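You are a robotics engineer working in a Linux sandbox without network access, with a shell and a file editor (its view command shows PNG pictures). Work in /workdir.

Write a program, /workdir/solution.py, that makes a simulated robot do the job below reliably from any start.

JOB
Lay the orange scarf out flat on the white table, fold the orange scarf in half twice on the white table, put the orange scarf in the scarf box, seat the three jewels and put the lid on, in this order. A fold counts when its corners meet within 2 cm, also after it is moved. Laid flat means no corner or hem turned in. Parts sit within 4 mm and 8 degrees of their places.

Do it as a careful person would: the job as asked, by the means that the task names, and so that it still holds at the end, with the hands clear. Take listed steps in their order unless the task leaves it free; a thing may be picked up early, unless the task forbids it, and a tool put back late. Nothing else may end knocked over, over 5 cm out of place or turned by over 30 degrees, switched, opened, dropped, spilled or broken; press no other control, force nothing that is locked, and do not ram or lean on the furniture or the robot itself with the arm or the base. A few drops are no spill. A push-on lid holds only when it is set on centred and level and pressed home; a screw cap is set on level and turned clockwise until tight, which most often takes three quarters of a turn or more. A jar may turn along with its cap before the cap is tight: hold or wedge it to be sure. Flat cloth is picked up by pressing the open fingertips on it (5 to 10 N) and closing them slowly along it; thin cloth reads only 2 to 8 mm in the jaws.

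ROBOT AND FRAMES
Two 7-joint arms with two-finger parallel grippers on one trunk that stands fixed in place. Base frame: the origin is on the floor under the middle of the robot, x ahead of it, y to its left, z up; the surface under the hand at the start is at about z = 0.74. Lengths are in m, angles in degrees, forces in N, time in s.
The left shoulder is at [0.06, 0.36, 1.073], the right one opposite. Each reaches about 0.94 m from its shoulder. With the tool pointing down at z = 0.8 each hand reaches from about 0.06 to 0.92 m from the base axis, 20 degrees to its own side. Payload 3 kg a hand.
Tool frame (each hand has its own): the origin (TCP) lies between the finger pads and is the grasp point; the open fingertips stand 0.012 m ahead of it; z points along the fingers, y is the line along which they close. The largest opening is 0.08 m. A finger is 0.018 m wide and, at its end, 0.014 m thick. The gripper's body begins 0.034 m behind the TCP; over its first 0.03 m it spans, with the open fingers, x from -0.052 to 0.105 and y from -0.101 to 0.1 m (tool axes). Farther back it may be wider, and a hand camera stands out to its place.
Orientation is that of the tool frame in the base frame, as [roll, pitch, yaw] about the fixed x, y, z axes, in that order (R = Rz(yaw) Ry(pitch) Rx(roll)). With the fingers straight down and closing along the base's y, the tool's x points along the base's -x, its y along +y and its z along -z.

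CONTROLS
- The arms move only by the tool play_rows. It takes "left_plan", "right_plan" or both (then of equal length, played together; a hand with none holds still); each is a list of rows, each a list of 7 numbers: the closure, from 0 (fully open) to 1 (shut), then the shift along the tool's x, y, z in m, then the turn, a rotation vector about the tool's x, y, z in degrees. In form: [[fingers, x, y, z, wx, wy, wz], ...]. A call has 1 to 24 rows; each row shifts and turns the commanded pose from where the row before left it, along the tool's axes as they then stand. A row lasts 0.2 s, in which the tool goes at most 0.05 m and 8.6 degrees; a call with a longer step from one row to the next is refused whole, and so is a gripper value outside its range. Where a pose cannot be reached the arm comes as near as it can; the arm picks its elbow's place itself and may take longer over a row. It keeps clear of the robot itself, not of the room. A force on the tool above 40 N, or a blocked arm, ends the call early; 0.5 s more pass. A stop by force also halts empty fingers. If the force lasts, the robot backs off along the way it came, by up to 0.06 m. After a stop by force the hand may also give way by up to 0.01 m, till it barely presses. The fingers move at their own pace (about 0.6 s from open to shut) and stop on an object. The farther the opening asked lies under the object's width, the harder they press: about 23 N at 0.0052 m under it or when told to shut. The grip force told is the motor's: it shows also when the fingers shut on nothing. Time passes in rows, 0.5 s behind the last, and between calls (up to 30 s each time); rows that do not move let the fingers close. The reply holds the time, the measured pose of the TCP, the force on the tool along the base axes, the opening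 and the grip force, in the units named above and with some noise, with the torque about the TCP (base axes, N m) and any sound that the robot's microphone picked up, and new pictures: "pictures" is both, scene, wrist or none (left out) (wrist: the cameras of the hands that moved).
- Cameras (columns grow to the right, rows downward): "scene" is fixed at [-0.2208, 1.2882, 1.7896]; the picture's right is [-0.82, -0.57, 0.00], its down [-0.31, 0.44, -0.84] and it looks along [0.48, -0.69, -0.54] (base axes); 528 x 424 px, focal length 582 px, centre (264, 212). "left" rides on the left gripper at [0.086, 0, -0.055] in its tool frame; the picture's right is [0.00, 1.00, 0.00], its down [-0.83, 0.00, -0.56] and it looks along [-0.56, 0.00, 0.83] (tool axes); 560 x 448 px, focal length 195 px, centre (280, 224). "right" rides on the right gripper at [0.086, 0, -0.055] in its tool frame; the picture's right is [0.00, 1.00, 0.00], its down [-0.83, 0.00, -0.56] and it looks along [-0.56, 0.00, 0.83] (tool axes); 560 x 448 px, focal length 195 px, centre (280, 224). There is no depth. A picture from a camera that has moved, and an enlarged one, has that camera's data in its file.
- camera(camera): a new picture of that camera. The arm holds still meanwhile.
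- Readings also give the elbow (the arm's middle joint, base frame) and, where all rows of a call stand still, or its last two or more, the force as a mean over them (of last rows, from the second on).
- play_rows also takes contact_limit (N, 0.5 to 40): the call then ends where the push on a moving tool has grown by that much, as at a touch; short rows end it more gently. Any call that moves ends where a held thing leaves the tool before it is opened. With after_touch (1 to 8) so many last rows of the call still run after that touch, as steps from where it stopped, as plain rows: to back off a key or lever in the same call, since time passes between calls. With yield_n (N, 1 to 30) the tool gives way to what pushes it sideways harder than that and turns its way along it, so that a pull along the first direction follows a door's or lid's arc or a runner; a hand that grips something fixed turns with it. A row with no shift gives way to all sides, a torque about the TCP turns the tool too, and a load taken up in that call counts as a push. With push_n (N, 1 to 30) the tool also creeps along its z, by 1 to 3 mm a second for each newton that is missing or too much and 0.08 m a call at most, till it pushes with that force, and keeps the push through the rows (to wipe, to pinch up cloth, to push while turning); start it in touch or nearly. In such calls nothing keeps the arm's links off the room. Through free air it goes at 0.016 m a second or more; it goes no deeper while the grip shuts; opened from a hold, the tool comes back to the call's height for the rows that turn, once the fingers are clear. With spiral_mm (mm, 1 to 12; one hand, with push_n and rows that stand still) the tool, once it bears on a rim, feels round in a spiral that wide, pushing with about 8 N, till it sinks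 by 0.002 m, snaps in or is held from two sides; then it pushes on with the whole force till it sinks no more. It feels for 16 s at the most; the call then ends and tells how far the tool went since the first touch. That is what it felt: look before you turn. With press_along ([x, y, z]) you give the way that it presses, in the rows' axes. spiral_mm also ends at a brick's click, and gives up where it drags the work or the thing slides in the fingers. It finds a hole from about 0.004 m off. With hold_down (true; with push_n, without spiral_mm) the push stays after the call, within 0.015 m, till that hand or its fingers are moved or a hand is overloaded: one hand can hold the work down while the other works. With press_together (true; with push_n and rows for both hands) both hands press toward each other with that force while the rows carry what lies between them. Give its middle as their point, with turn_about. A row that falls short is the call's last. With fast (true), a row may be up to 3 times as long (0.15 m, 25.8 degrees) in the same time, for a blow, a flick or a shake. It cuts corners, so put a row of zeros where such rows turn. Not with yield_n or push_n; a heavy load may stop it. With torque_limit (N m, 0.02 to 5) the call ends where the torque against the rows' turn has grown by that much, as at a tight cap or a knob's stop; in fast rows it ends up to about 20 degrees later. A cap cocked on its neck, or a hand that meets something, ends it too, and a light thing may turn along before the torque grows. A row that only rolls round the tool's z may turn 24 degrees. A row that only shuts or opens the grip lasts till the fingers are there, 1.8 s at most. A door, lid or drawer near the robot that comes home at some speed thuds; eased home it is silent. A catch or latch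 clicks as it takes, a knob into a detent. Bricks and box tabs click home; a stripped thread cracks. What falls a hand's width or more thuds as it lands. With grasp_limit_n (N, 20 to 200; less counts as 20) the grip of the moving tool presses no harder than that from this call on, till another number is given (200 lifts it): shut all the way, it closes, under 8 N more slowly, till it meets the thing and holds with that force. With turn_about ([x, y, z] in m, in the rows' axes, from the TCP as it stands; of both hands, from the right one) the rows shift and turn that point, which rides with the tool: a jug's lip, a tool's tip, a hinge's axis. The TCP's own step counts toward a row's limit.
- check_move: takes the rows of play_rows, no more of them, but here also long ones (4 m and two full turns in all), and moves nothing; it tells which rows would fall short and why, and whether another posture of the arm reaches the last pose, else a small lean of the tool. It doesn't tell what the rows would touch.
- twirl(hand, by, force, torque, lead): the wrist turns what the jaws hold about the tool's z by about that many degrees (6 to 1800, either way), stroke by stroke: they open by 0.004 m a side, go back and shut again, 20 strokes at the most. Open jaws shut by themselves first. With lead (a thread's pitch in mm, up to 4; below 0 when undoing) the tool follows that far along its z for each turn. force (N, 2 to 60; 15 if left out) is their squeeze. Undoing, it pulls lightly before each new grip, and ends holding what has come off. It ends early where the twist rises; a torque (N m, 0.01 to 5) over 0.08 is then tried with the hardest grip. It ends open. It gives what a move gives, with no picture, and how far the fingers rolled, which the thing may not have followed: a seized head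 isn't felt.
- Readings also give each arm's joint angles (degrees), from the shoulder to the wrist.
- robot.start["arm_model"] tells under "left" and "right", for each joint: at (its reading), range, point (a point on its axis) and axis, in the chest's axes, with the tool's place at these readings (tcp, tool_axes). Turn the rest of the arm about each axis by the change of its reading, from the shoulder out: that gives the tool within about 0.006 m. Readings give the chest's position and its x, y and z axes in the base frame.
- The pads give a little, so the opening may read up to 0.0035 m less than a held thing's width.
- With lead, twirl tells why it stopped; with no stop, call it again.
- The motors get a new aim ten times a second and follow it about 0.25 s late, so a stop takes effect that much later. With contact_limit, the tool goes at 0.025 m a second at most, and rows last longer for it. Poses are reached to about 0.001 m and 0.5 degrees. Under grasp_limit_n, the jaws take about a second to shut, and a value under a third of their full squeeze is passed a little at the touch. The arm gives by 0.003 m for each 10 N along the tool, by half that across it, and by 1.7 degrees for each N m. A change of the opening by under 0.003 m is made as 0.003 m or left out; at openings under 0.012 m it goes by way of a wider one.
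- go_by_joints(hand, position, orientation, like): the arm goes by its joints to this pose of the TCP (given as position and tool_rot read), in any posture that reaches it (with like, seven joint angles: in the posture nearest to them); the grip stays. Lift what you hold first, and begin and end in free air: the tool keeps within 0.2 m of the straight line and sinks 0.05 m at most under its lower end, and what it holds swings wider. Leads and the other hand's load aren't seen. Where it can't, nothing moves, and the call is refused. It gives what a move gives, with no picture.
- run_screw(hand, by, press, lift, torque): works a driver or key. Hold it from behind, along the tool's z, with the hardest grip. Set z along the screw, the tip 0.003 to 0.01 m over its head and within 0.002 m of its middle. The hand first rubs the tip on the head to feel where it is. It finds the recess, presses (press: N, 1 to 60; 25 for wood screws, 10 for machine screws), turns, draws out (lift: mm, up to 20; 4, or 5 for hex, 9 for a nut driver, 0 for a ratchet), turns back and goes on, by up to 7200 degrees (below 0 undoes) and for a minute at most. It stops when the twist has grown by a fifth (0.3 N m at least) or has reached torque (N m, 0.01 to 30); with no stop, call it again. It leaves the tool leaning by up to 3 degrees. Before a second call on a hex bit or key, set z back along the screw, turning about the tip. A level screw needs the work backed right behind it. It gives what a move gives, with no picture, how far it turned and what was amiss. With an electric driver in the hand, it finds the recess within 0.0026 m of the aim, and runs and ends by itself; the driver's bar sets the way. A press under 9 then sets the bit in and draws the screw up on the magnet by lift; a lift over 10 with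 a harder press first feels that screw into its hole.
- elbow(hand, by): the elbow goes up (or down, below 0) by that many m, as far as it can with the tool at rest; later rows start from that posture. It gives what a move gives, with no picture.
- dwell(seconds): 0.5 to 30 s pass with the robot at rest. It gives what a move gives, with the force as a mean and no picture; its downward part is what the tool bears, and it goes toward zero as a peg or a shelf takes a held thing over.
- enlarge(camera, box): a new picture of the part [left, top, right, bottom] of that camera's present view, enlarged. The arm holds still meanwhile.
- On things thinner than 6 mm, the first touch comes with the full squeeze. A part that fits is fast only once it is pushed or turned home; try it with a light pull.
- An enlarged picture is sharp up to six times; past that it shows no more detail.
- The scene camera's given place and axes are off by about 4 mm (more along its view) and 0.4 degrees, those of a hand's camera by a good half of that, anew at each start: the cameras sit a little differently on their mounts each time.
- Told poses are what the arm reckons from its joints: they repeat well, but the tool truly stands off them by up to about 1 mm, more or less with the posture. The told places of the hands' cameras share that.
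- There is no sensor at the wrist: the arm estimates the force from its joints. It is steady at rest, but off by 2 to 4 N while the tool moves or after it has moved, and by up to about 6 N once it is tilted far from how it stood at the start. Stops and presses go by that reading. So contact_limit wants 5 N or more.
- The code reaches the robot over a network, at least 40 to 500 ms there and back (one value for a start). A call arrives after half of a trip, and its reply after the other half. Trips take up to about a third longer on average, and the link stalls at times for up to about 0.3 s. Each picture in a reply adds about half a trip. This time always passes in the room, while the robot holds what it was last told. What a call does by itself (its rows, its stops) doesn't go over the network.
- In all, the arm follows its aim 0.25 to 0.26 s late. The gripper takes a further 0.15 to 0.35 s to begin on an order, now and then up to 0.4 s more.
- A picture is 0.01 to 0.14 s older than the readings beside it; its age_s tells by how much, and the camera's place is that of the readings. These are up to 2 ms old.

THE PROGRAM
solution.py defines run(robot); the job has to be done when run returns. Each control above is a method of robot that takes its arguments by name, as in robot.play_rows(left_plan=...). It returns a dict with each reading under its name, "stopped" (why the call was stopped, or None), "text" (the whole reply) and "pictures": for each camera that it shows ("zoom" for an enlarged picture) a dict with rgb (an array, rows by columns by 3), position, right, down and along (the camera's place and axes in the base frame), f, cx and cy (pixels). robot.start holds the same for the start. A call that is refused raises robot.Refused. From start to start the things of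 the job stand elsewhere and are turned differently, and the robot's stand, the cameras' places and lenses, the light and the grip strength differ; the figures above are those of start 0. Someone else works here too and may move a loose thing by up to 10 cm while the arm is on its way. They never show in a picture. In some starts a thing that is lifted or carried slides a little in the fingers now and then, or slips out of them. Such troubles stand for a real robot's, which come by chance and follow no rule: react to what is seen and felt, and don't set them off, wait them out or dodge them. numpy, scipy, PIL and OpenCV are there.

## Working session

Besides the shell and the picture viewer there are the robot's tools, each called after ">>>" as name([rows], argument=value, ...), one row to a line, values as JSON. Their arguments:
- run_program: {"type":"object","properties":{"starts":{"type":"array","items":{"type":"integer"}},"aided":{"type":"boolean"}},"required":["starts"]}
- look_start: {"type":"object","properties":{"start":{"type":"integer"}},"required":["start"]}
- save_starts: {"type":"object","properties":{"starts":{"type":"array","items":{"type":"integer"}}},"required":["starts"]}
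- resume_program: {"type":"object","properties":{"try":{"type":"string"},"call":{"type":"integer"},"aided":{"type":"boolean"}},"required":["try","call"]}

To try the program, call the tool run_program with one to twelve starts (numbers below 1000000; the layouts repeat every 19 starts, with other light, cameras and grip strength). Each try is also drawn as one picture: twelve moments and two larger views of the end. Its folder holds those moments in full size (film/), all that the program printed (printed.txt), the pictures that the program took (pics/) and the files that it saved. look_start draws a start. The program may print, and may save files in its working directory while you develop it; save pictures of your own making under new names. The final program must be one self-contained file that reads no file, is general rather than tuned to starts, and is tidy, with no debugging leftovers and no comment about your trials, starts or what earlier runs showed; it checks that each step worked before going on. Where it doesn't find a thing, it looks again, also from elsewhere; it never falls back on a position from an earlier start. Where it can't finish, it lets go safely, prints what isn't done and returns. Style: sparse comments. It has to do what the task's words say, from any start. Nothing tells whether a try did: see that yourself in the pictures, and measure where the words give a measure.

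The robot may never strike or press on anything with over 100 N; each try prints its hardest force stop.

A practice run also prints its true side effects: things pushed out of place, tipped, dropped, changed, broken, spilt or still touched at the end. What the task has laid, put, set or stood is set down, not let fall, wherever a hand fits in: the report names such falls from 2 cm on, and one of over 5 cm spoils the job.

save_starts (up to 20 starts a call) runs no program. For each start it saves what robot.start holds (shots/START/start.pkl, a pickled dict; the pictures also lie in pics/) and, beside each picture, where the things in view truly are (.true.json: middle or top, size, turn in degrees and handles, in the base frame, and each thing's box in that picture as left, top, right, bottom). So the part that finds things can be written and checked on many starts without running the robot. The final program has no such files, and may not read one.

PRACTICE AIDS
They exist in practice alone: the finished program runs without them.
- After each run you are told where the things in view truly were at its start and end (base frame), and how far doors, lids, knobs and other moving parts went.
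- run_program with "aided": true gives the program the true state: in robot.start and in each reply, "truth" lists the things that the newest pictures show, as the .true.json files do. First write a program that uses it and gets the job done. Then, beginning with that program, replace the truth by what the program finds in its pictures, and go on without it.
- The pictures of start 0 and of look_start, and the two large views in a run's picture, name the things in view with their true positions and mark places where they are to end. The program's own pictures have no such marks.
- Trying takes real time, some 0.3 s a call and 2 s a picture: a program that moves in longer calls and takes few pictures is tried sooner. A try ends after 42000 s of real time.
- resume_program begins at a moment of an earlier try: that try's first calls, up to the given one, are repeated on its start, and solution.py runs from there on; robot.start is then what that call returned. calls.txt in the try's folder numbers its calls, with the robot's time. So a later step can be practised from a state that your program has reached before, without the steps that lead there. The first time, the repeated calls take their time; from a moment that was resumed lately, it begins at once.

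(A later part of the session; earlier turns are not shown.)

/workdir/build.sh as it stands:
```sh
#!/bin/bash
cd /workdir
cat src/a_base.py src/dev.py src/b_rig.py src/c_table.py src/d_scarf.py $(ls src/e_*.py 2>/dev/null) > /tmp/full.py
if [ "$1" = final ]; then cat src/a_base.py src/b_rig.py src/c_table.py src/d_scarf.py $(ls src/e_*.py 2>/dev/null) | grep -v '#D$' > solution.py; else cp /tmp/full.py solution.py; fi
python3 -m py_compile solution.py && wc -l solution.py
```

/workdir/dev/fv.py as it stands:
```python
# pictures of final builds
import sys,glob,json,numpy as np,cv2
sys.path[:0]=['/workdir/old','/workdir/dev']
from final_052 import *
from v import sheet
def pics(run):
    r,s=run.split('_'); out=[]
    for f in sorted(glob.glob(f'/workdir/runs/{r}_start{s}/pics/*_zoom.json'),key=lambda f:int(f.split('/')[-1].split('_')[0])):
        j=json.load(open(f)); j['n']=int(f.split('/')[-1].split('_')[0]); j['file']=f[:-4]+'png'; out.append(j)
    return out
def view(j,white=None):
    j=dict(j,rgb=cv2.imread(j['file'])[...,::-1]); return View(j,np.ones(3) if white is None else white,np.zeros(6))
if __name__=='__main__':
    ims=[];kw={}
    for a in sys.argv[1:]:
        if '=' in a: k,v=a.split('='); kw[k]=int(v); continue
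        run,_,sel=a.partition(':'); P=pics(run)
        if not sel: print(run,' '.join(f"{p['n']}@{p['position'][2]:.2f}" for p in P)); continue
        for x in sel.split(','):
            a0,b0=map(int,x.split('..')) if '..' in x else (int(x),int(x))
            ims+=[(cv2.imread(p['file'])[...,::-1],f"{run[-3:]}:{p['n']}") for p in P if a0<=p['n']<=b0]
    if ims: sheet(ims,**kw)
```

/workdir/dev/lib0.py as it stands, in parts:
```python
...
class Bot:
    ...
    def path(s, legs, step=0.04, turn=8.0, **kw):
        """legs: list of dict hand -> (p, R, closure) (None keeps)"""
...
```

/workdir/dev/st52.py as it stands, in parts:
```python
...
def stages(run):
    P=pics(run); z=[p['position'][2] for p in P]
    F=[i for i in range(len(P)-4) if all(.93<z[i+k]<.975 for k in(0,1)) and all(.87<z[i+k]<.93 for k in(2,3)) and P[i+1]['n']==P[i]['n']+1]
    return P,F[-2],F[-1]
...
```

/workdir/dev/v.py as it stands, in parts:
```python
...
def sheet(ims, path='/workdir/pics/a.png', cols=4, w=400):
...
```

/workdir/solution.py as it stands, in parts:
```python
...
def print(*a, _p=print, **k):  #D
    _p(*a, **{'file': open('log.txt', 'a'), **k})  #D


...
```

```bash
cd /tmp/w; timeout 250 python3 /workdir/dev/mock.py 0 5 2>&1 | cut -c1-250; cd /workdir; ./build.sh final; cd /tmp/w; timeout 280 python3 mockf.py 0 12 2>&1 | cut -c1-250; cd /workdir; grep -n "D\.\|#D\|take_lid_again\|open(" solution.py; diff old/final_052.py solution.py; awk 'length>135' solution.py | wc -l; python3 -m pyflakes solution.py 2>&1 | head
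```

```text
0 ok 0.421 -0.057 615 782 {'GAP grip_overhang': np.float64(0.024), 'GAP fold': np.float64(0.015)}
5 ok 0.421 -0.03 619 791 {'GAP grip_overhang': np.float64(0.024), 'GAP fold': np.float64(0.015)}
1617 solution.py
0 ok 0.421 -0.057 615 782 {'GAP grip_overhang': np.float64(0.024), 'GAP fold': np.float64(0.015)}
12 ok 0.371 -0.138 628 765 {'GAP grip_overhang': np.float64(0.024), 'GAP fold': np.float64(0.015)}
204a205
>         self.ribbon = lit & (warmth > 0.25) & (hue > 0.6)
327a329,356
> def lid_by_ribbons(view, near):
>     """The pose of the middle of the lid's top, however it is tilted, from the ends of its two ribbons."""
>     grid = Frame(near).grid((0.6, 0.6), 0.001)
>     colours = Colours(view.sample(raised(grid, BOX_TOP)))
>     arms = blobs(morph(colours.ribbon & morph(colours.purple, cv2.MORPH_DILATE, 25), cv2.MORPH_OPEN, 5), 1300)
>     if not arms:
>         raise Trouble('the lid was not found')
>     points = grid[blobs(morph(sum(arms), cv2.MORPH_CLOSE, 25), 1)[0]]
>     middle, ends = points.mean(0), []
>     turn = np.angle(np.mean(((points - middle) @ (1, 1j)) ** 4), deg=True) / 4
>     for yaw in turn + np.arange(0, 360, 90):
>         arm = points[(points - middle) @ toward(yaw) > 0.04]
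>         along = (arm - middle) @ unit(arm.mean(0) - middle)
>         ends.append(arm[along > along.max() - 0.01].mean(0) + 0.005 * unit(arm.mean(0) - middle))
>     pixels = view.pixel(raised(ends, BOX_TOP))
>     model = raised(np.array([(-1, 0), (0, 1), (1, 0), (0, -1)]) * LID_SIZE / 2, 0)
> 
>     def errors(pose, first):
>         places = pose[:3] + model @ tool_axes(pose).T
>         return (view.on_level(np.roll(pixels, -first, 0), places[:, 2]) - places[:, :2]).ravel()
> 
>     fit = min((least_squares(errors, [*middle, BOX_TOP, turn + 90 * first, 0, 0], x_scale=[1, 1, 1, 400, 400, 400], args=(first,))
>                for first in (0, 1)), key=lambda fit: fit.cost)
>     if np.abs(fit.fun).max() > 0.005 or not LID_TOP - 0.012 < fit.x[2] < LID_TOP + 0.06:
>         raise Trouble('the ribbons of the lid were not all in view')
>     return fit.x
> 
> 
410a440,445
>     def near_ends(self, length=0.0):
>         """The left and the right end of the near hem; given the scarf's length, also where they curl or droop out of sight."""
>         far = np.array([self.corner[self.FAR_LEFT], self.corner[self.FAR_RIGHT]])
>         seen = np.array([self.tip[self.NEAR_LEFT], self.tip[self.NEAR_RIGHT]])
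>         return far + (seen - far) * np.maximum(1, (length - 0.004) / span(seen, far))[:, None]
> 
412c447
<         ends = self.tip[self.NEAR_LEFT], self.tip[self.NEAR_RIGHT]
---
>         ends = self.near_ends()
590c625
<         self.surveys, self.ring_axis = 0, None
---
>         self.surveys, self.ring_axis, self.lost_by = 0, None, None
746c781,784
<         """Grips a thing with the tool's middle at this height over what it lies on, and lifts it."""
---
>         """Grips a thing with the tool's middle at this height over what it lies on, and lifts it.
> 
>         Fingers that land on something beside it come down again with a narrower gap, as far as they get.
>         """
748,749c786,791
<         if rig.play({hand: dict(xy=xy, z=floor + height), 'step': 0.005}, contact_limit=12):
<             raise Trouble(f'the fingers met something above the {name}')
---
>         down = {hand: dict(xy=xy, z=floor + height), 'step': 0.005}
>         if rig.play(down, contact_limit=12):
>             rig.play({hand: dict(z=rig.pose[hand][2] + 0.005)}, {hand: dict(gap=WIDTH[name] + 0.005)}, {'rows': 3})
>             if rig.play(down, contact_limit=12) and rig.pose[hand][2] - TIP > floor + HEIGHT[name] - 0.002:
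>                 raise Trouble(f'the fingers met something above the {name}')
>             height = rig.pose[hand][2] - floor
810c852
<         self.lid, _ = self.measure(hand, self.lid, LID_SIZE, LID_TOP, yaw)
---
>         self.lid, self.lost_by = self.measure(hand, self.lid, LID_SIZE, LID_TOP, yaw)[0], None
816,817c858,859
<     def take_lid_again(self, hand):
<         """Feels for the lid under the hand, wherever it rests, and takes it by its knob."""
---
>     def fetch_lid(self, hand):
>         """Looks for the lid that a hand has lost; if it rests on something, takes it by its knob to a free place."""
819,821c861,872
<         rig.go(hand, gap=0.06)
<         rig.play({hand: dict(z=LID_TOP + TIP - 0.003), 'step': 0.004}, contact_limit=8)
<         self.grip(hand, 'lid', rig.pose[hand][:2], rig.pose[hand][2] + 0.005 - height, height)
---
>         for z in (1.16, 1.08):
>             rig.travel(hand, self.lid.xy, z, easy_yaw(hand, self.lid.xy) + 20 * SIDE[hand] * (self.surveys % 4))
>             top = lid_by_ribbons(rig.look(hand, FULL), self.lid.xy)
>             self.lid = Frame(top, nearest(top[3], easy_yaw(hand, top), 180))
>         if top[2] > LID_TOP + 0.01 or np.hypot(*top[4:]) > 4:
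>             tilt = top[4:] * np.cos(np.radians(self.lid.yaw - top[3]))
>             x, y, z = top[:3] - (TIP + 0.005) * tool_axes(top)[:, 2]
>             rig.play({hand: dict(xy=(x, y), z=z + 0.04, yaw=self.lid.yaw, lean=tilt[0], roll=tilt[1], gap=0.05)})
>             self.grip(hand, 'lid', (x, y), z - height, height)
>             rig.go(hand, lean=0, roll=0)
>             self.set_down(hand, self.free_spot('lid', self.work.xy, HANDS) or self.free_spot('lid', self.work.xy, [hand]))
>         self.lost_by = None
830,831c881,882
<             elif self.box.distance(rig.pose[hand], BOX_SIZE) < 0.19:
<                 self.take_lid_again(hand)
---
>             else:
>                 self.lid, self.lost_by = Frame(rig.pose[hand], rig.pose[hand][3]), hand
902a954,956
>         if self.lost_by:
>             self.rig.park(OTHER[self.lost_by])
>             self.fetch_lid(self.lost_by)
1007c1061
<             self.take_lid_again('left')
---
>             self.lid, self.lost_by = self.box, 'left'
1020c1074
<     SHORT_OF = {1: {'left': 0.0225, 'right': 0.016}, 2: {'left': 0.022, 'right': 0.022}}
---
>     SHORT_OF = {1: {'left': 0.0225, 'right': 0.012}, 2: {'left': 0.019, 'right': 0.0195}}
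1325c1379
<     def slide_to_edge(self, sheet):
---
>     def slide_to_edge(self, sheet, length=0.0):
1327c1381
<         left, right = sheet.tip[Sheet.NEAR_LEFT], sheet.tip[Sheet.NEAR_RIGHT]
---
>         left, right = sheet.near_ends(length)
1328a1383
>         inset = max(0.048, self.bench.edge + 0.025 - hem.xy[0])
1330,1331c1385,1386
<             return self.slide([hem, Frame((x, hem.xy[1]))], {'left': (0.048, 0, 0)}, OPEN)
<         spots = {hand: (0.048, SIDE[hand] * (span(left, right) / 2 - 0.035), self.SQUARE_ON[hand]) for hand in HANDS}
---
>             return self.slide([hem, Frame((x, hem.xy[1]))], {'left': (inset, 0, 0)}, OPEN)
>         spots = {hand: (inset, SIDE[hand] * (span(left, right) / 2 - 0.035), self.SQUARE_ON[hand]) for hand in HANDS}
1354c1409
<     def hang_over(self, sheet, margin):
---
>     def hang_over(self, sheet, margin, length=0.0):
1359,1360c1414,1416
<             overhang = self.bench.edge - np.array([x[np.abs(y - end) < 0.012].min(initial=1) for end in ends])
<             if overhang.min() > (0.01 if tries_left else 0.005):
---
>             seen = [x[np.abs(y - end) < 0.012].min(initial=1) for end in ends]
>             overhang = self.bench.edge - np.minimum(seen, sheet.near_ends(length)[:, 0])
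>             if 0.01 < overhang.min() and overhang.max() < 0.028 or not tries_left and overhang.min() > 0.005:
1363c1419
<                 sheet = self.slide_to_edge(sheet)
---
>                 sheet = self.slide_to_edge(sheet, length)
1416c1472
<         places = self.hang_over(sheet, margin)
---
>         places = self.hang_over(sheet, margin, SCARF)
1483c1539,1542
<         return self.watch()
---
>         sheet = self.watch()
>         if min(sheet.sides[:2] + sheet.sides[2:]) < SCARF - 0.016:
>             raise Trouble('a hem was turned back in the fold')
>         return sheet
1490c1549
<         self.fold(self.slide_to_edge(sheet), 0.012, 1)
---
>         self.fold(self.slide_to_edge(sheet, SCARF), 0.012, 1)
2
python3.13: No module named pyflakes
```

```bash
cd /workdir; cp solution.py old/final_055.py; cp -r src old/src_055; ls src
```

```text
a_base.py
b_rig.py
c_table.py
d_scarf.py
dev.py
```

>>> run_program(starts=[212,213,214,215,216,217,218,219,220,221,222,223])

```text
start 212: the program ran to its end; ended at 1110 s after 455 calls; force stops 0; side effects: none; picture: runs/055_start212/film.png
truly, at the start (base frame, m): orange scarf middle [0.571, 0.078, 0.762], its own corners [[0.575, 0.215, 0.741], [0.647, 0.096, 0.741], [0.532, 0.054, 0.784], [0.6, 0.14, 0.762]], 20% lying open; white table top [0.635, 0.04, 0.74], turned 0.0 degrees; scarf box inside top [0.702, 0.424, 0.744], turned -102.0 degrees; scarf box middle [0.696, 0.397, 0.763], turned 168.0 degrees; scarf box lid middle [0.733, -0.389, 0.761], turned 85.0 degrees; scarf ring middle [0.629, -0.106, 0.752], turned -32.0 degrees; round brooch middle [0.599, -0.174, 0.749], turned -112.0 degrees; square brooch middle [0.44, -0.221, 0.749], turned -44.0 degrees
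truly, at the end (base frame, m): orange scarf middle [0.687, 0.416, 0.747], its own corners [[0.589, 0.348, 0.758], [0.59, 0.349, 0.745], [0.591, 0.352, 0.745], [0.605, 0.358, 0.745]], 26% lying open; white table top [0.635, 0.04, 0.74], turned 0.0 degrees; scarf box inside top [0.701, 0.424, 0.744], turned -103.0 degrees; scarf box middle [0.695, 0.397, 0.763], turned 167.0 degrees; scarf box lid middle [0.695, 0.396, 0.789], turned -13.0 degrees; scarf ring middle [0.738, 0.277, 0.768], turned -138.0 degrees; round brooch middle [0.673, 0.291, 0.77], turned 154.0 degrees
Done.

start 213: the program ran to its end; ended at 753 s after 340 calls; force stops 0; side effects: none; picture: runs/055_start213/film.png
truly, at the start (base frame, m): orange scarf middle [0.623, -0.068, 0.763], its own corners [[0.599, 0.03, 0.741], [0.697, -0.021, 0.741], [0.637, -0.115, 0.763], [0.63, -0.011, 0.787]], 21% lying open; scarf box inside top [0.694, 0.276, 0.744], turned 84.0 degrees; scarf box middle [0.697, 0.304, 0.763], turned -6.0 degrees; scarf box lid middle [0.673, -0.494, 0.761], turned -119.0 degrees; scarf ring middle [0.643, -0.179, 0.752], turned -106.0 degrees; round brooch middle [0.414, -0.364, 0.749], turned -45.0 degrees; square brooch middle [0.525, -0.24, 0.749], turned -16.0 degrees
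truly, at the end (base frame, m): orange scarf middle [0.687, 0.286, 0.748], its own corners [[0.612, 0.385, 0.747], [0.609, 0.374, 0.745], [0.619, 0.383, 0.745], [0.625, 0.379, 0.746]], 26% lying open; white table top [0.635, -0.06, 0.74], turned 0.0 degrees; scarf box inside top [0.696, 0.277, 0.744], turned 83.0 degrees; scarf box middle [0.7, 0.305, 0.763], turned -7.0 degrees; scarf box lid middle [0.699, 0.304, 0.789], turned 173.0 degrees; square brooch middle [0.779, 0.404, 0.77], turned -97.0 degrees
Trying again: the round brooch was missed.
Done.

start 214: the program ran to its end; ended at 936 s after 358 calls; force stops 0; side effects: none; picture: runs/055_start214/film.png
truly, at the start (base frame, m): orange scarf middle [0.629, -0.106, 0.763], its own corners [[0.613, 0.015, 0.741], [0.693, -0.059, 0.746], [0.597, -0.141, 0.752], [0.646, -0.048, 0.783]], 21% lying open; white table top [0.685, -0.01, 0.74], turned 0.0 degrees; scarf box inside top [0.725, 0.383, 0.744], turned -68.0 degrees; scarf box middle [0.736, 0.357, 0.763], turned -158.0 degrees; scarf box lid middle [0.683, -0.386, 0.761], turned -25.0 degrees; scarf ring middle [0.479, -0.114, 0.752], turned 82.0 degrees; round brooch middle [0.454, -0.557, 0.749], turned -5.0 degrees; square brooch middle [0.468, -0.266, 0.749], turned 56.0 degrees
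truly, at the end (base frame, m): orange scarf middle [0.718, 0.385, 0.747], its own corners [[0.613, 0.446, 0.747], [0.614, 0.434, 0.752], [0.616, 0.441, 0.745], [0.614, 0.442, 0.746]], 26% lying open; white table top [0.685, -0.01, 0.74], turned 0.0 degrees; scarf box inside top [0.725, 0.383, 0.744], turned -68.0 degrees; scarf box middle [0.736, 0.357, 0.763], turned -158.0 degrees; scarf box lid middle [0.735, 0.358, 0.789], turned 22.0 degrees; scarf ring middle [0.839, 0.283, 0.768], turned 17.0 degrees
Done.

start 215: the program ran to its end; ended at 873 s after 368 calls; force stops 0; side effects: none; picture: runs/055_start215/film.png
truly, at the start (base frame, m): orange scarf middle [0.591, 0.027, 0.761], its own corners [[0.593, 0.132, 0.742], [0.668, 0.067, 0.741], [0.482, -0.017, 0.741], [0.601, 0.079, 0.789]], 21% lying open; white table top [0.635, 0.04, 0.74], turned 0.0 degrees; scarf box inside top [0.626, 0.367, 0.744], turned 91.0 degrees; scarf box middle [0.626, 0.395, 0.763], turned 1.0 degrees; scarf box lid middle [0.66, -0.38, 0.761], turned -145.0 degrees; scarf ring middle [0.507, 0.072, 0.752], turned -174.0 degrees; round brooch middle [0.579, -0.145, 0.749], turned 126.0 degrees; square brooch middle [0.471, -0.164, 0.749], turned -178.0 degrees
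truly, at the end (base frame, m): orange scarf middle [0.625, 0.375, 0.747], its own corners [[0.541, 0.463, 0.745], [0.549, 0.46, 0.746], [0.539, 0.46, 0.745], [0.541, 0.457, 0.746]], 25% lying open; white table top [0.635, 0.04, 0.74], turned 0.0 degrees; scarf box inside top [0.626, 0.367, 0.744], turned 90.0 degrees; scarf box middle [0.626, 0.395, 0.763], turned 0.0 degrees; scarf box lid middle [0.626, 0.395, 0.789], turned -179.0 degrees; scarf ring middle [0.558, 0.503, 0.768], turned 85.0 degrees; round brooch middle [0.626, 0.503, 0.77], turned 22.0 degrees; square brooch middle [0.693, 0.504, 0.77], turned 90.0 degrees
Done.

start 216: the program ran to its end; ended at 923 s after 385 calls; force stops 0; side effects: none; picture: runs/055_start216/film.png
truly, at the start (base frame, m): orange scarf middle [0.616, 0.0, 0.763], its own corners [[0.624, 0.125, 0.741], [0.702, 0.049, 0.741], [0.566, -0.035, 0.75], [0.618, 0.042, 0.793]], 20% lying open; white table top [0.685, 0.04, 0.74], turned 0.0 degrees; scarf box inside top [0.66, 0.328, 0.744], turned 23.0 degrees; scarf box middle [0.686, 0.339, 0.763], turned -67.0 degrees; scarf box lid middle [0.763, -0.255, 0.761], turned 80.0 degrees; scarf ring middle [0.782, 0.023, 0.752], turned -125.0 degrees; round brooch middle [0.515, -0.177, 0.749], turned -75.0 degrees; square brooch middle [0.475, -0.343, 0.749], turned -76.0 degrees
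truly, at the end (base frame, m): orange scarf middle [0.655, 0.327, 0.749], its own corners [[0.547, 0.379, 0.745], [0.549, 0.377, 0.754], [0.547, 0.381, 0.75], [0.551, 0.379, 0.747]], 25% lying open; white table top [0.685, 0.04, 0.74], turned 0.0 degrees; scarf box inside top [0.66, 0.329, 0.744], turned 23.0 degrees; scarf box middle [0.685, 0.34, 0.763], turned -67.0 degrees; scarf box lid middle [0.685, 0.34, 0.789], turned -66.0 degrees; scarf ring middle [0.758, 0.445, 0.768], turned -91.0 degrees; round brooch middle [0.784, 0.382, 0.77], turned -58.0 degrees
Trying again: the ring was missed.
Trying again: stopped in row 12 (right hand): the held thing left the tool; the commanded pose is now the measured one.
Done.

start 217: the program ran to its end; ended at 2134 s after 854 calls; force stops 2, the hardest at 40 N; side effects: none; picture: runs/055_start217/film.png
truly, at the start (base frame, m): orange scarf middle [0.64, 0.104, 0.762], its own corners [[0.628, 0.217, 0.741], [0.707, 0.137, 0.741], [0.609, 0.08, 0.776], [0.607, 0.17, 0.79]], 21% lying open; white table top [0.685, 0.14, 0.74], turned 0.0 degrees; scarf box inside top [0.708, 0.476, 0.744], turned -74.0 degrees; scarf box middle [0.716, 0.449, 0.763], turned -164.0 degrees; scarf box lid middle [0.675, -0.205, 0.761], turned -90.0 degrees; scarf ring middle [0.482, -0.028, 0.752], turned -168.0 degrees; round brooch middle [0.582, -0.357, 0.749], turned -178.0 degrees; square brooch middle [0.463, -0.232, 0.749], turned -35.0 degrees
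truly, at the end (base frame, m): orange scarf middle [0.7, 0.485, 0.747], its own corners [[0.595, 0.541, 0.75], [0.594, 0.539, 0.753], [0.596, 0.541, 0.753], [0.595, 0.541, 0.745]], 26% lying open; white table top [0.685, 0.14, 0.74], turned 0.0 degrees; scarf box inside top [0.706, 0.477, 0.744], turned -74.0 degrees; scarf box middle [0.714, 0.45, 0.763], turned -164.0 degrees; scarf box lid middle [0.714, 0.45, 0.789], turned -164.0 degrees; scarf ring middle [0.811, 0.366, 0.768], turned 109.0 degrees
Trying again: the second corner was not pinched.
Trying again: the second corner was not pinched.
Trying again: the second corner was not pinched.
Trying again: the pinch is too thick to be safe.
Done.

start 218: the program ran to its end; ended at 1074 s after 400 calls; force stops 1, the hardest at 40 N; side effects: none; picture: runs/055_start218/film.png
truly, at the start (base frame, m): orange scarf middle [0.586, 0.075, 0.762], its own corners [[0.602, 0.199, 0.741], [0.679, 0.111, 0.741], [0.544, 0.047, 0.765], [0.608, 0.141, 0.78]], 19% lying open; white table top [0.635, 0.09, 0.74], turned 0.0 degrees; scarf box inside top [0.599, 0.387, 0.744], turned 5.0 degrees; scarf box middle [0.626, 0.389, 0.763], turned -85.0 degrees; scarf box lid middle [0.661, -0.293, 0.761], turned 94.0 degrees; scarf ring middle [0.509, 0.12, 0.752], turned -118.0 degrees; round brooch middle [0.478, -0.457, 0.749], turned -90.0 degrees; square brooch middle [0.647, 0.023, 0.749], turned 83.0 degrees
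truly, at the end (base frame, m): orange scarf middle [0.589, 0.385, 0.748], its own corners [[0.511, 0.476, 0.75], [0.514, 0.474, 0.745], [0.51, 0.473, 0.745], [0.511, 0.468, 0.757]], 26% lying open; white table top [0.635, 0.09, 0.74], turned 0.0 degrees; scarf box inside top [0.599, 0.387, 0.744], turned 5.0 degrees; scarf box middle [0.626, 0.39, 0.763], turned -85.0 degrees; scarf box lid middle [0.627, 0.389, 0.789], turned -85.0 degrees; scarf ring middle [0.728, 0.468, 0.768], turned -125.0 degrees; square brooch middle [0.74, 0.332, 0.77], turned -175.0 degrees
Done.

start 219: the program ran to its end; ended at 970 s after 382 calls; force stops 1, the hardest at 40 N; side effects: none; picture: runs/055_start219/film.png
truly, at the start (base frame, m): orange scarf middle [0.601, -0.034, 0.759], its own corners [[0.602, 0.106, 0.741], [0.679, 0.024, 0.741], [0.535, -0.069, 0.743], [0.608, 0.03, 0.794]], 21% lying open; white table top [0.635, 0.04, 0.74], turned 0.0 degrees; scarf box inside top [0.737, 0.391, 0.744], turned 117.0 degrees; scarf box middle [0.725, 0.416, 0.763], turned 27.0 degrees; scarf box lid middle [0.684, -0.374, 0.761], turned -30.0 degrees; scarf ring middle [0.432, -0.225, 0.752], turned 99.0 degrees; round brooch middle [0.475, -0.143, 0.749], turned 83.0 degrees; square brooch middle [0.445, -0.373, 0.749], turned -102.0 degrees
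truly, at the end (base frame, m): orange scarf middle [0.731, 0.389, 0.747], its own corners [[0.618, 0.432, 0.745], [0.623, 0.425, 0.757], [0.62, 0.431, 0.752], [0.626, 0.433, 0.75]], 26% lying open; white table top [0.635, 0.04, 0.74], turned 0.0 degrees; scarf box inside top [0.738, 0.391, 0.744], turned 117.0 degrees; scarf box middle [0.725, 0.416, 0.763], turned 27.0 degrees; scarf box lid middle [0.726, 0.416, 0.789], turned 27.0 degrees; scarf ring middle [0.616, 0.482, 0.768], turned 94.0 degrees; round brooch middle [0.677, 0.512, 0.77], turned 13.0 degrees
Trying again: stopped in row 5 (left hand): the held thing left the tool; the commanded pose is now the measured one.
Trying again: stopped in row 6 (right hand): the held thing left the tool; the commanded pose is now the measured one.
Trying again: stopped in row 6 (right hand): the held thing left the tool; the commanded pose is now the measured one.
Done.

start 220: the program ran to its end; ended at 2976 s after 1021 calls; force stops 1, the hardest at 40 N; side effects: none; picture: runs/055_start220/film.png
truly, at the start (base frame, m): orange scarf middle [0.616, 0.0, 0.763], its own corners [[0.624, 0.125, 0.741], [0.702, 0.049, 0.741], [0.566, -0.035, 0.75], [0.618, 0.042, 0.793]], 20% lying open; white table top [0.685, 0.04, 0.74], turned 0.0 degrees; scarf box inside top [0.755, 0.299, 0.744], turned 159.0 degrees; scarf box middle [0.729, 0.309, 0.763], turned 69.0 degrees; scarf box lid middle [0.637, -0.392, 0.761], turned 172.0 degrees; scarf ring middle [0.507, -0.147, 0.752], turned -154.0 degrees; round brooch middle [0.461, -0.45, 0.749], turned -79.0 degrees; square brooch middle [0.46, -0.202, 0.749], turned 79.0 degrees
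truly, at the end (base frame, m): orange scarf middle [0.752, 0.294, 0.747], its own corners [[0.644, 0.246, 0.747], [0.641, 0.243, 0.748], [0.645, 0.243, 0.757], [0.646, 0.249, 0.745]], 26% lying open; white table top [0.685, 0.04, 0.74], turned 0.0 degrees; scarf box inside top [0.755, 0.299, 0.744], turned 158.0 degrees; scarf box middle [0.729, 0.309, 0.763], turned 68.0 degrees; scarf box lid middle [0.73, 0.31, 0.789], turned 68.0 degrees; scarf ring middle [0.605, 0.287, 0.768], turned -180.0 degrees; square brooch middle [0.655, 0.413, 0.77], turned 69.0 degrees
Trying again: the second corner was not pinched.
Trying again: the second corner was not pinched.
Trying again: the pinch is too thick to be safe.
Trying again: the scarf does not hang over the edge.
Trying again: stopped in row 5 (right hand): the force on the tool passed its limit at 40 N (the readings are from after the stop) (hand on the other arm); the commanded pose is now the measured one.
Done.

start 221: the program ran to its end; ended at 1402 s after 599 calls; force stops 0; side effects: none; picture: runs/055_start221/film.png
truly, at the start (base frame, m): orange scarf middle [0.566, -0.1, 0.763], its own corners [[0.574, 0.025, 0.741], [0.652, -0.051, 0.741], [0.516, -0.135, 0.75], [0.568, -0.058, 0.793]], 20% lying open; white table top [0.635, -0.06, 0.74], turned 0.0 degrees; scarf box inside top [0.659, 0.209, 0.744], turned 11.0 degrees; scarf box middle [0.686, 0.214, 0.763], turned -79.0 degrees; scarf box lid middle [0.688, -0.461, 0.761], turned -30.0 degrees; scarf ring middle [0.459, -0.026, 0.752], turned 102.0 degrees; round brooch middle [0.44, -0.128, 0.749], turned 3.0 degrees; square brooch middle [0.425, -0.219, 0.749], turned -38.0 degrees
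truly, at the end (base frame, m): orange scarf middle [0.654, 0.212, 0.747], its own corners [[0.556, 0.277, 0.75], [0.556, 0.276, 0.745], [0.556, 0.275, 0.757], [0.553, 0.278, 0.752]], 26% lying open; white table top [0.635, -0.06, 0.74], turned 0.0 degrees; scarf box inside top [0.658, 0.209, 0.744], turned 11.0 degrees; scarf box middle [0.685, 0.214, 0.763], turned -79.0 degrees; scarf box lid middle [0.685, 0.215, 0.789], turned 101.0 degrees; scarf ring middle [0.778, 0.3, 0.768], turned 150.0 degrees; round brooch middle [0.791, 0.233, 0.77], turned 36.0 degrees
Trying again: the ring was missed.
Done.

start 222: the program ran to its end; ended at 858 s after 360 calls; force stops 1, the hardest at 40 N; side effects: none; picture: runs/055_start222/film.png
truly, at the start (base frame, m): orange scarf middle [0.664, -0.002, 0.761], its own corners [[0.662, 0.105, 0.741], [0.753, 0.035, 0.741], [0.572, -0.147, 0.741], [0.681, 0.059, 0.8]], 21% lying open; white table top [0.685, 0.04, 0.74], turned 0.0 degrees; scarf box inside top [0.714, 0.354, 0.744], turned 110.0 degrees; scarf box middle [0.704, 0.38, 0.763], turned 20.0 degrees; scarf box lid middle [0.723, -0.319, 0.761], turned -142.0 degrees; scarf ring middle [0.47, -0.285, 0.752], turned 46.0 degrees; round brooch middle [0.471, 0.092, 0.749], turned 144.0 degrees; square brooch middle [0.495, -0.361, 0.749], turned -63.0 degrees
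truly, at the end (base frame, m): orange scarf middle [0.708, 0.354, 0.747], its own corners [[0.603, 0.406, 0.745], [0.606, 0.401, 0.76], [0.6, 0.407, 0.752], [0.606, 0.408, 0.746]], 26% lying open; white table top [0.685, 0.04, 0.74], turned 0.0 degrees; scarf box inside top [0.714, 0.353, 0.744], turned 110.0 degrees; scarf box middle [0.704, 0.379, 0.763], turned 20.0 degrees; scarf box lid middle [0.704, 0.378, 0.789], turned -160.0 degrees; scarf ring middle [0.604, 0.459, 0.768], turned 29.0 degrees; round brooch middle [0.668, 0.482, 0.77], turned 68.0 degrees
Done.

start 223: the program ran to its end; ended at 891 s after 398 calls; force stops 0; side effects: none; picture: runs/055_start223/film.png
truly, at the start (base frame, m): orange scarf middle [0.616, 0.0, 0.763], its own corners [[0.624, 0.125, 0.741], [0.702, 0.049, 0.741], [0.566, -0.035, 0.75], [0.618, 0.042, 0.793]], 20% lying open; white table top [0.685, 0.04, 0.74], turned 0.0 degrees; scarf box inside top [0.653, 0.327, 0.744], turned 78.0 degrees; scarf box middle [0.658, 0.355, 0.763], turned -12.0 degrees; scarf box lid middle [0.684, -0.401, 0.761], turned 107.0 degrees; scarf ring middle [0.5, -0.076, 0.752], turned -1.0 degrees; round brooch middle [0.466, -0.394, 0.749], turned 135.0 degrees; square brooch middle [0.558, -0.163, 0.749], turned 65.0 degrees
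truly, at the end (base frame, m): orange scarf middle [0.651, 0.32, 0.748], its own corners [[0.542, 0.262, 0.745], [0.546, 0.272, 0.746], [0.543, 0.264, 0.746], [0.549, 0.263, 0.748]], 26% lying open; white table top [0.685, 0.04, 0.74], turned 0.0 degrees; scarf box inside top [0.653, 0.327, 0.744], turned 78.0 degrees; scarf box middle [0.659, 0.354, 0.763], turned -12.0 degrees; scarf box lid middle [0.658, 0.355, 0.789], turned -12.0 degrees; scarf ring middle [0.614, 0.474, 0.768], turned -100.0 degrees; square brooch middle [0.747, 0.445, 0.77], turned 168.0 degrees
Trying again: the second corner was not pinched.
Trying again: the second corner was not pinched.
Done.
```

```bash
cd /workdir; cmp solution.py old/final_055.py && echo same; cat > dev/end55.py <<'E'
import numpy as np
# corners, box (x,y,yaw), lid (x,y,z,yaw), jewels told at the end
R={212:([[0.589,0.348,0.758],[0.59,0.349,0.745],[0.591,0.352,0.745],[0.605,0.358,0.745]],(0.695,0.397,167),(0.695,0.396,0.789,-13),{'r':(0.738,0.277,0.768),'b':(0.673,0.291,0.77)}),
213:([[0.612,0.385,0.747],[0.609,0.374,0.745],[0.619,0.383,0.745],[0.625,0.379,0.746]],(0.7,0.305,-7),(0.699,0.304,0.789,173),{'s':(0.779,0.404,0.77,-97)}),
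214:([[0.613,0.446,0.747],[0.614,0.434,0.752],[0.616,0.441,0.745],[0.614,0.442,0.746]],(0.736,0.357,-158),(0.735,0.358,0.789,22),{'r':(0.839,0.283,0.768)}),
215:([[0.541,0.463,0.745],[0.549,0.46,0.746],[0.539,0.46,0.745],[0.541,0.457,0.746]],(0.626,0.395,0),(0.626,0.395,0.789,-179),{'r':(0.558,0.503,0.768),'b':(0.626,0.503,0.77),'s':(0.693,0.504,0.77,90)}),
216:([[0.547,0.379,0.745],[0.549,0.377,0.754],[0.547,0.381,0.75],[0.551,0.379,0.747]],(0.685,0.34,-67),(0.685,0.34,0.789,-66),{'r':(0.758,0.445,0.768),'b':(0.784,0.382,0.77)}),
217:([[0.595,0.541,0.75],[0.594,0.539,0.753],[0.596,0.541,0.753],[0.595,0.541,0.745]],(0.714,0.45,-164),(0.714,0.45,0.789,-164),{'r':(0.811,0.366,0.768)}),
218:([[0.511,0.476,0.75],[0.514,0.474,0.745],[0.51,0.473,0.745],[0.511,0.468,0.757]],(0.626,0.39,-85),(0.627,0.389,0.789,-85),{'r':(0.728,0.468,0.768),'s':(0.74,0.332,0.77,-175)}),
219:([[0.618,0.432,0.745],[0.623,0.425,0.757],[0.62,0.431,0.752],[0.626,0.433,0.75]],(0.725,0.416,27),(0.726,0.416,0.789,27),{'r':(0.616,0.482,0.768),'b':(0.677,0.512,0.77)}),
220:([[0.644,0.246,0.747],[0.641,0.243,0.748],[0.645,0.243,0.757],[0.646,0.249,0.745]],(0.729,0.309,68),(0.73,0.31,0.789,68),{'r':(0.605,0.287,0.768),'s':(0.655,0.413,0.77,69)}),
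221:([[0.556,0.277,0.75],[0.556,0.276,0.745],[0.556,0.275,0.757],[0.553,0.278,0.752]],(0.685,0.214,-79),(0.685,0.215,0.789,101),{'r':(0.778,0.3,0.768),'b':(0.791,0.233,0.77)}),
222:([[0.603,0.406,0.745],[0.606,0.401,0.76],[0.6,0.407,0.752],[0.606,0.408,0.746]],(0.704,0.379,20),(0.704,0.378,0.789,-160),{'r':(0.604,0.459,0.768),'b':(0.668,0.482,0.77)}),
223:([[0.542,0.262,0.745],[0.546,0.272,0.746],[0.543,0.264,0.746],[0.549,0.263,0.748]],(0.659,0.354,-12),(0.658,0.355,0.789,-12),{'r':(0.614,0.474,0.768),'s':(0.747,0.445,0.77,168)})}
PK={'r':(-.068,.108),'b':(0,.108),'s':(.068,.108)}
for k,(c,b,l,J) in R.items():
    c=np.array(c)*1000; d=np.linalg.norm(c[:,None]-c,axis=-1); dxy=np.linalg.norm(c[:,None,:2]-c[:,:2],axis=-1)
    a=np.radians(b[2]); A=np.array([[np.cos(a),np.sin(a)],[-np.sin(a),np.cos(a)]])
    js=' '.join(f"{n} {1000*np.linalg.norm(A@(np.array(p[:2])-b[:2])-PK[n]):.1f}"+(f"/{(p[3]-b[2]+45)%90-45}deg" if n=='s' else '') for n,p in J.items())
    print(k,'gap 3D %.1f xy %.1f'%(d.max(),dxy.max()),'| lid %.1f mm %d deg |'%(1000*np.hypot(l[0]-b[0],l[1]-b[1]),(l[3]-b[2]+90)%180-90),js)
E
python3 dev/end55.py; cat > dev/last55.py <<'E'
import sys; sys.path[:0]=['/workdir/dev']
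from st52 import *
box=[];flat=[]
for s in range(212,224):
    P,a,b=stages(f'055_{s}')
    box.append((cv2.imread(P[-3]['file'])[...,::-1],f"{s}:{P[-3]['n']}"))
    flat.append((cv2.imread(P[a-2]['file'])[...,::-1],f"{s}:{P[a-2]['n']}"))
sheet(box,path='/workdir/pics/box55.png',cols=4,w=480); sheet(flat,path='/workdir/pics/flat55.png',cols=4,w=480)
E
python3 dev/last55.py
```

```text
same
212 gap 3D 22.9 xy 18.9 | lid 1.0 mm 0 deg | r 1.2 b 2.4
213 gap 3D 16.8 xy 16.8 | lid 1.4 mm 0 deg | s 1.7/0deg
214 gap 3D 13.0 xy 12.0 | lid 1.4 mm 0 deg | r 0.8
215 gap 3D 10.0 xy 10.0 | lid 0.0 mm 1 deg | r 0.0 b 0.0 s 1.4/0deg
216 gap 3D 9.4 xy 4.5 | lid 0.0 mm 1 deg | r 0.3 b 0.5
217 gap 3D 8.3 xy 2.8 | lid 0.0 mm 0 deg | r 2.2
218 gap 3D 13.7 xy 8.0 | lid 1.4 mm 0 deg | r 0.9 s 0.6/0deg
219 gap 3D 14.8 xy 8.6 | lid 1.0 mm 0 deg | r 0.9 b 1.1
220 gap 3D 13.5 xy 7.8 | lid 1.4 mm 0 deg | r 1.7 s 0.8/1deg
221 gap 3D 12.0 xy 4.2 | lid 1.0 mm 0 deg | r 1.4 b 1.6
222 gap 3D 16.1 xy 8.5 | lid 1.0 mm 0 deg | r 2.0 b 1.8
223 gap 3D 10.8 xy 10.8 | lid 1.4 mm 0 deg | r 1.0 s 1.1/0deg
```

View /workdir/pics/box55.png

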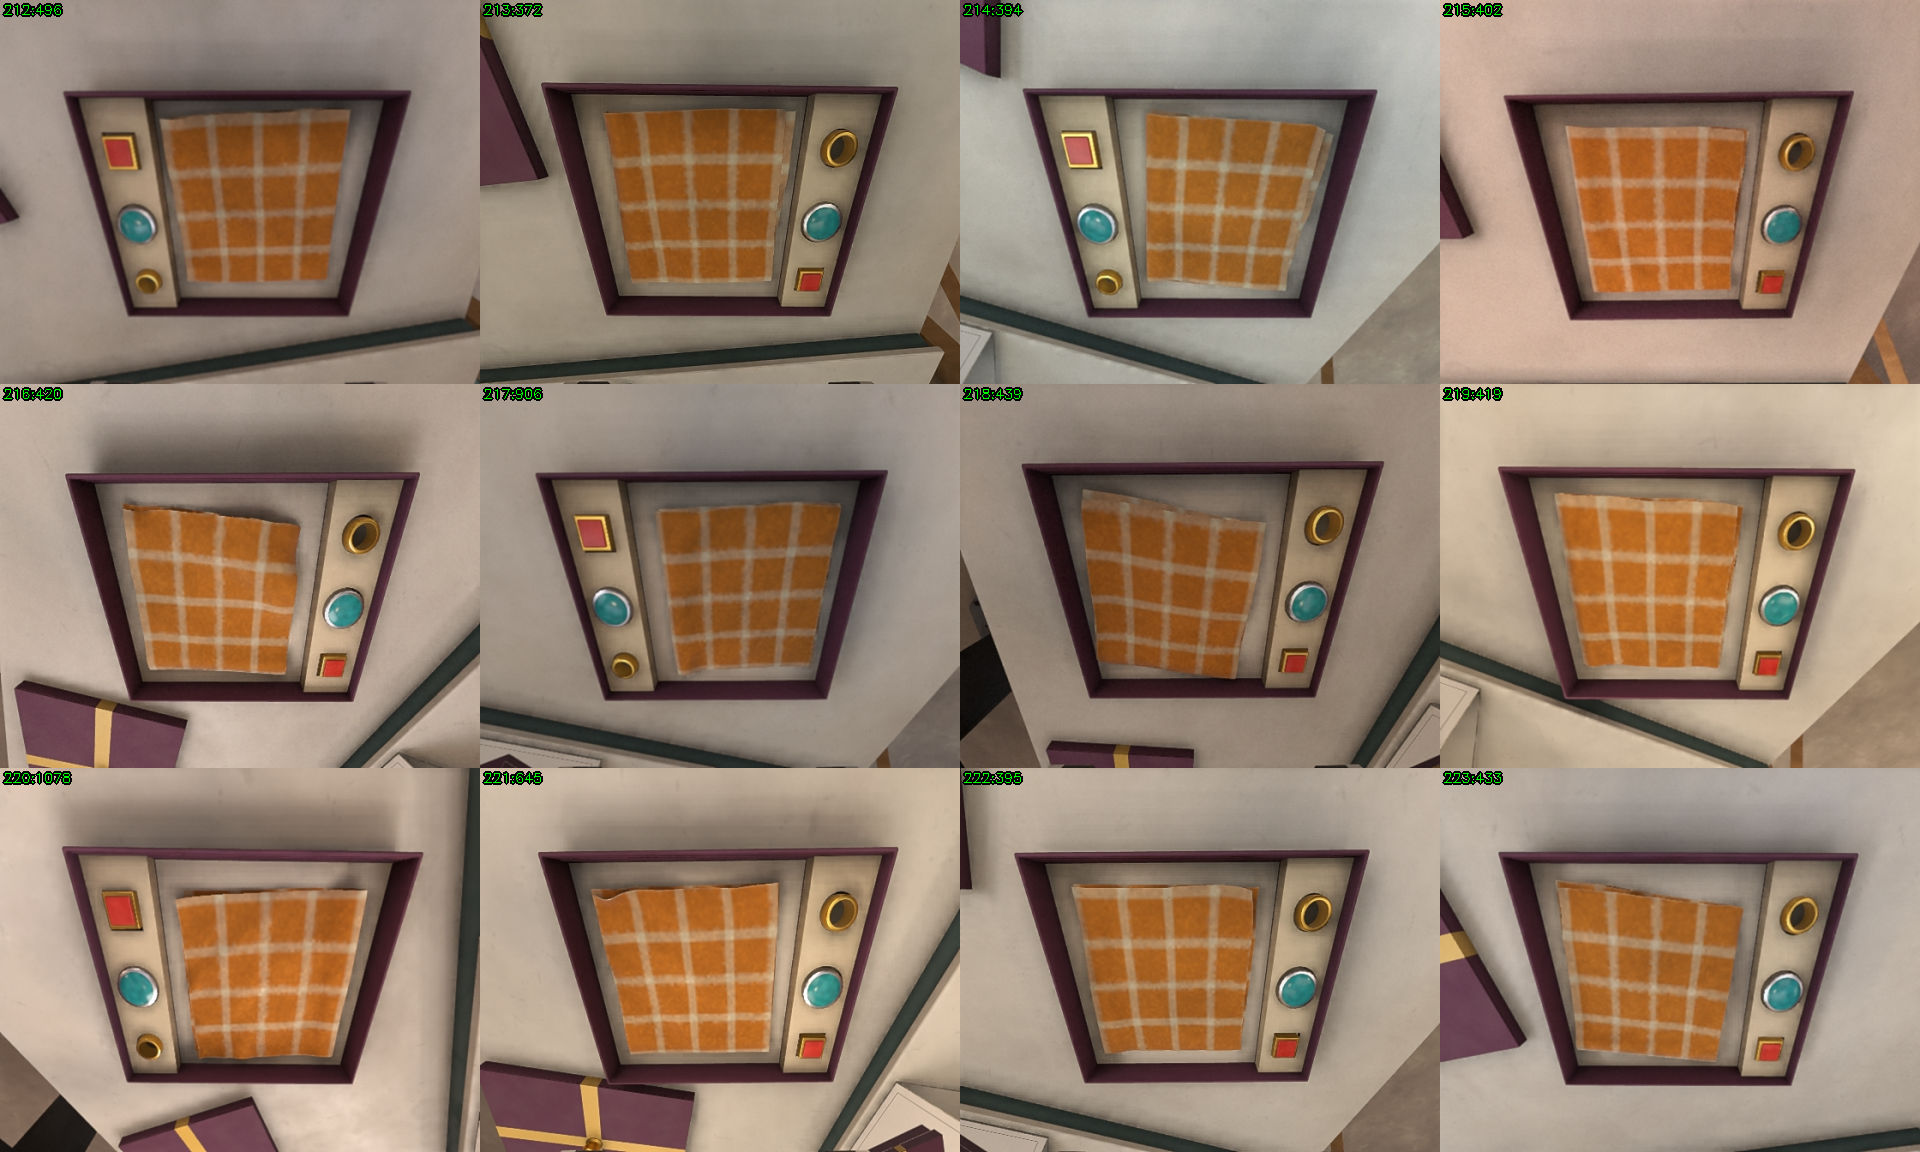

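View /workdir/pics/flat55.png

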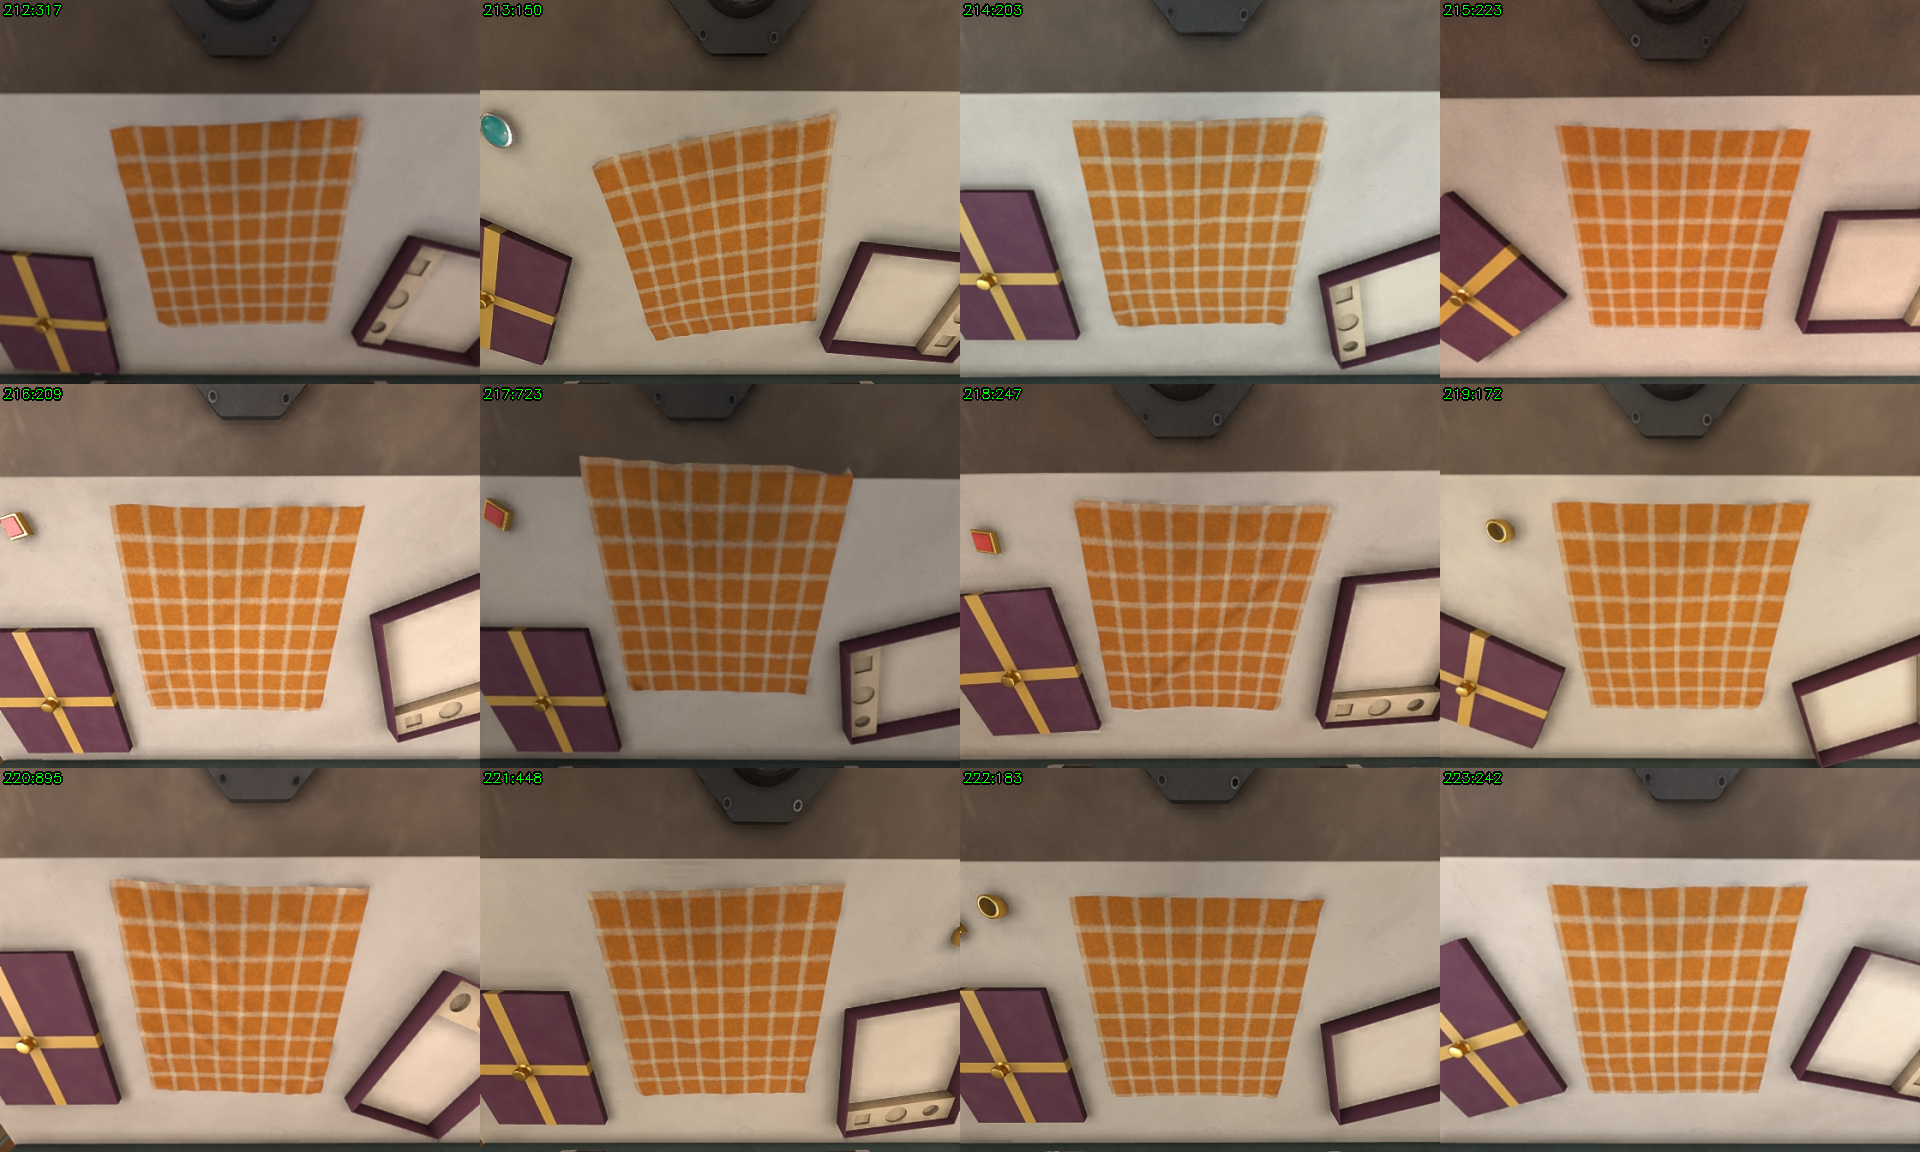

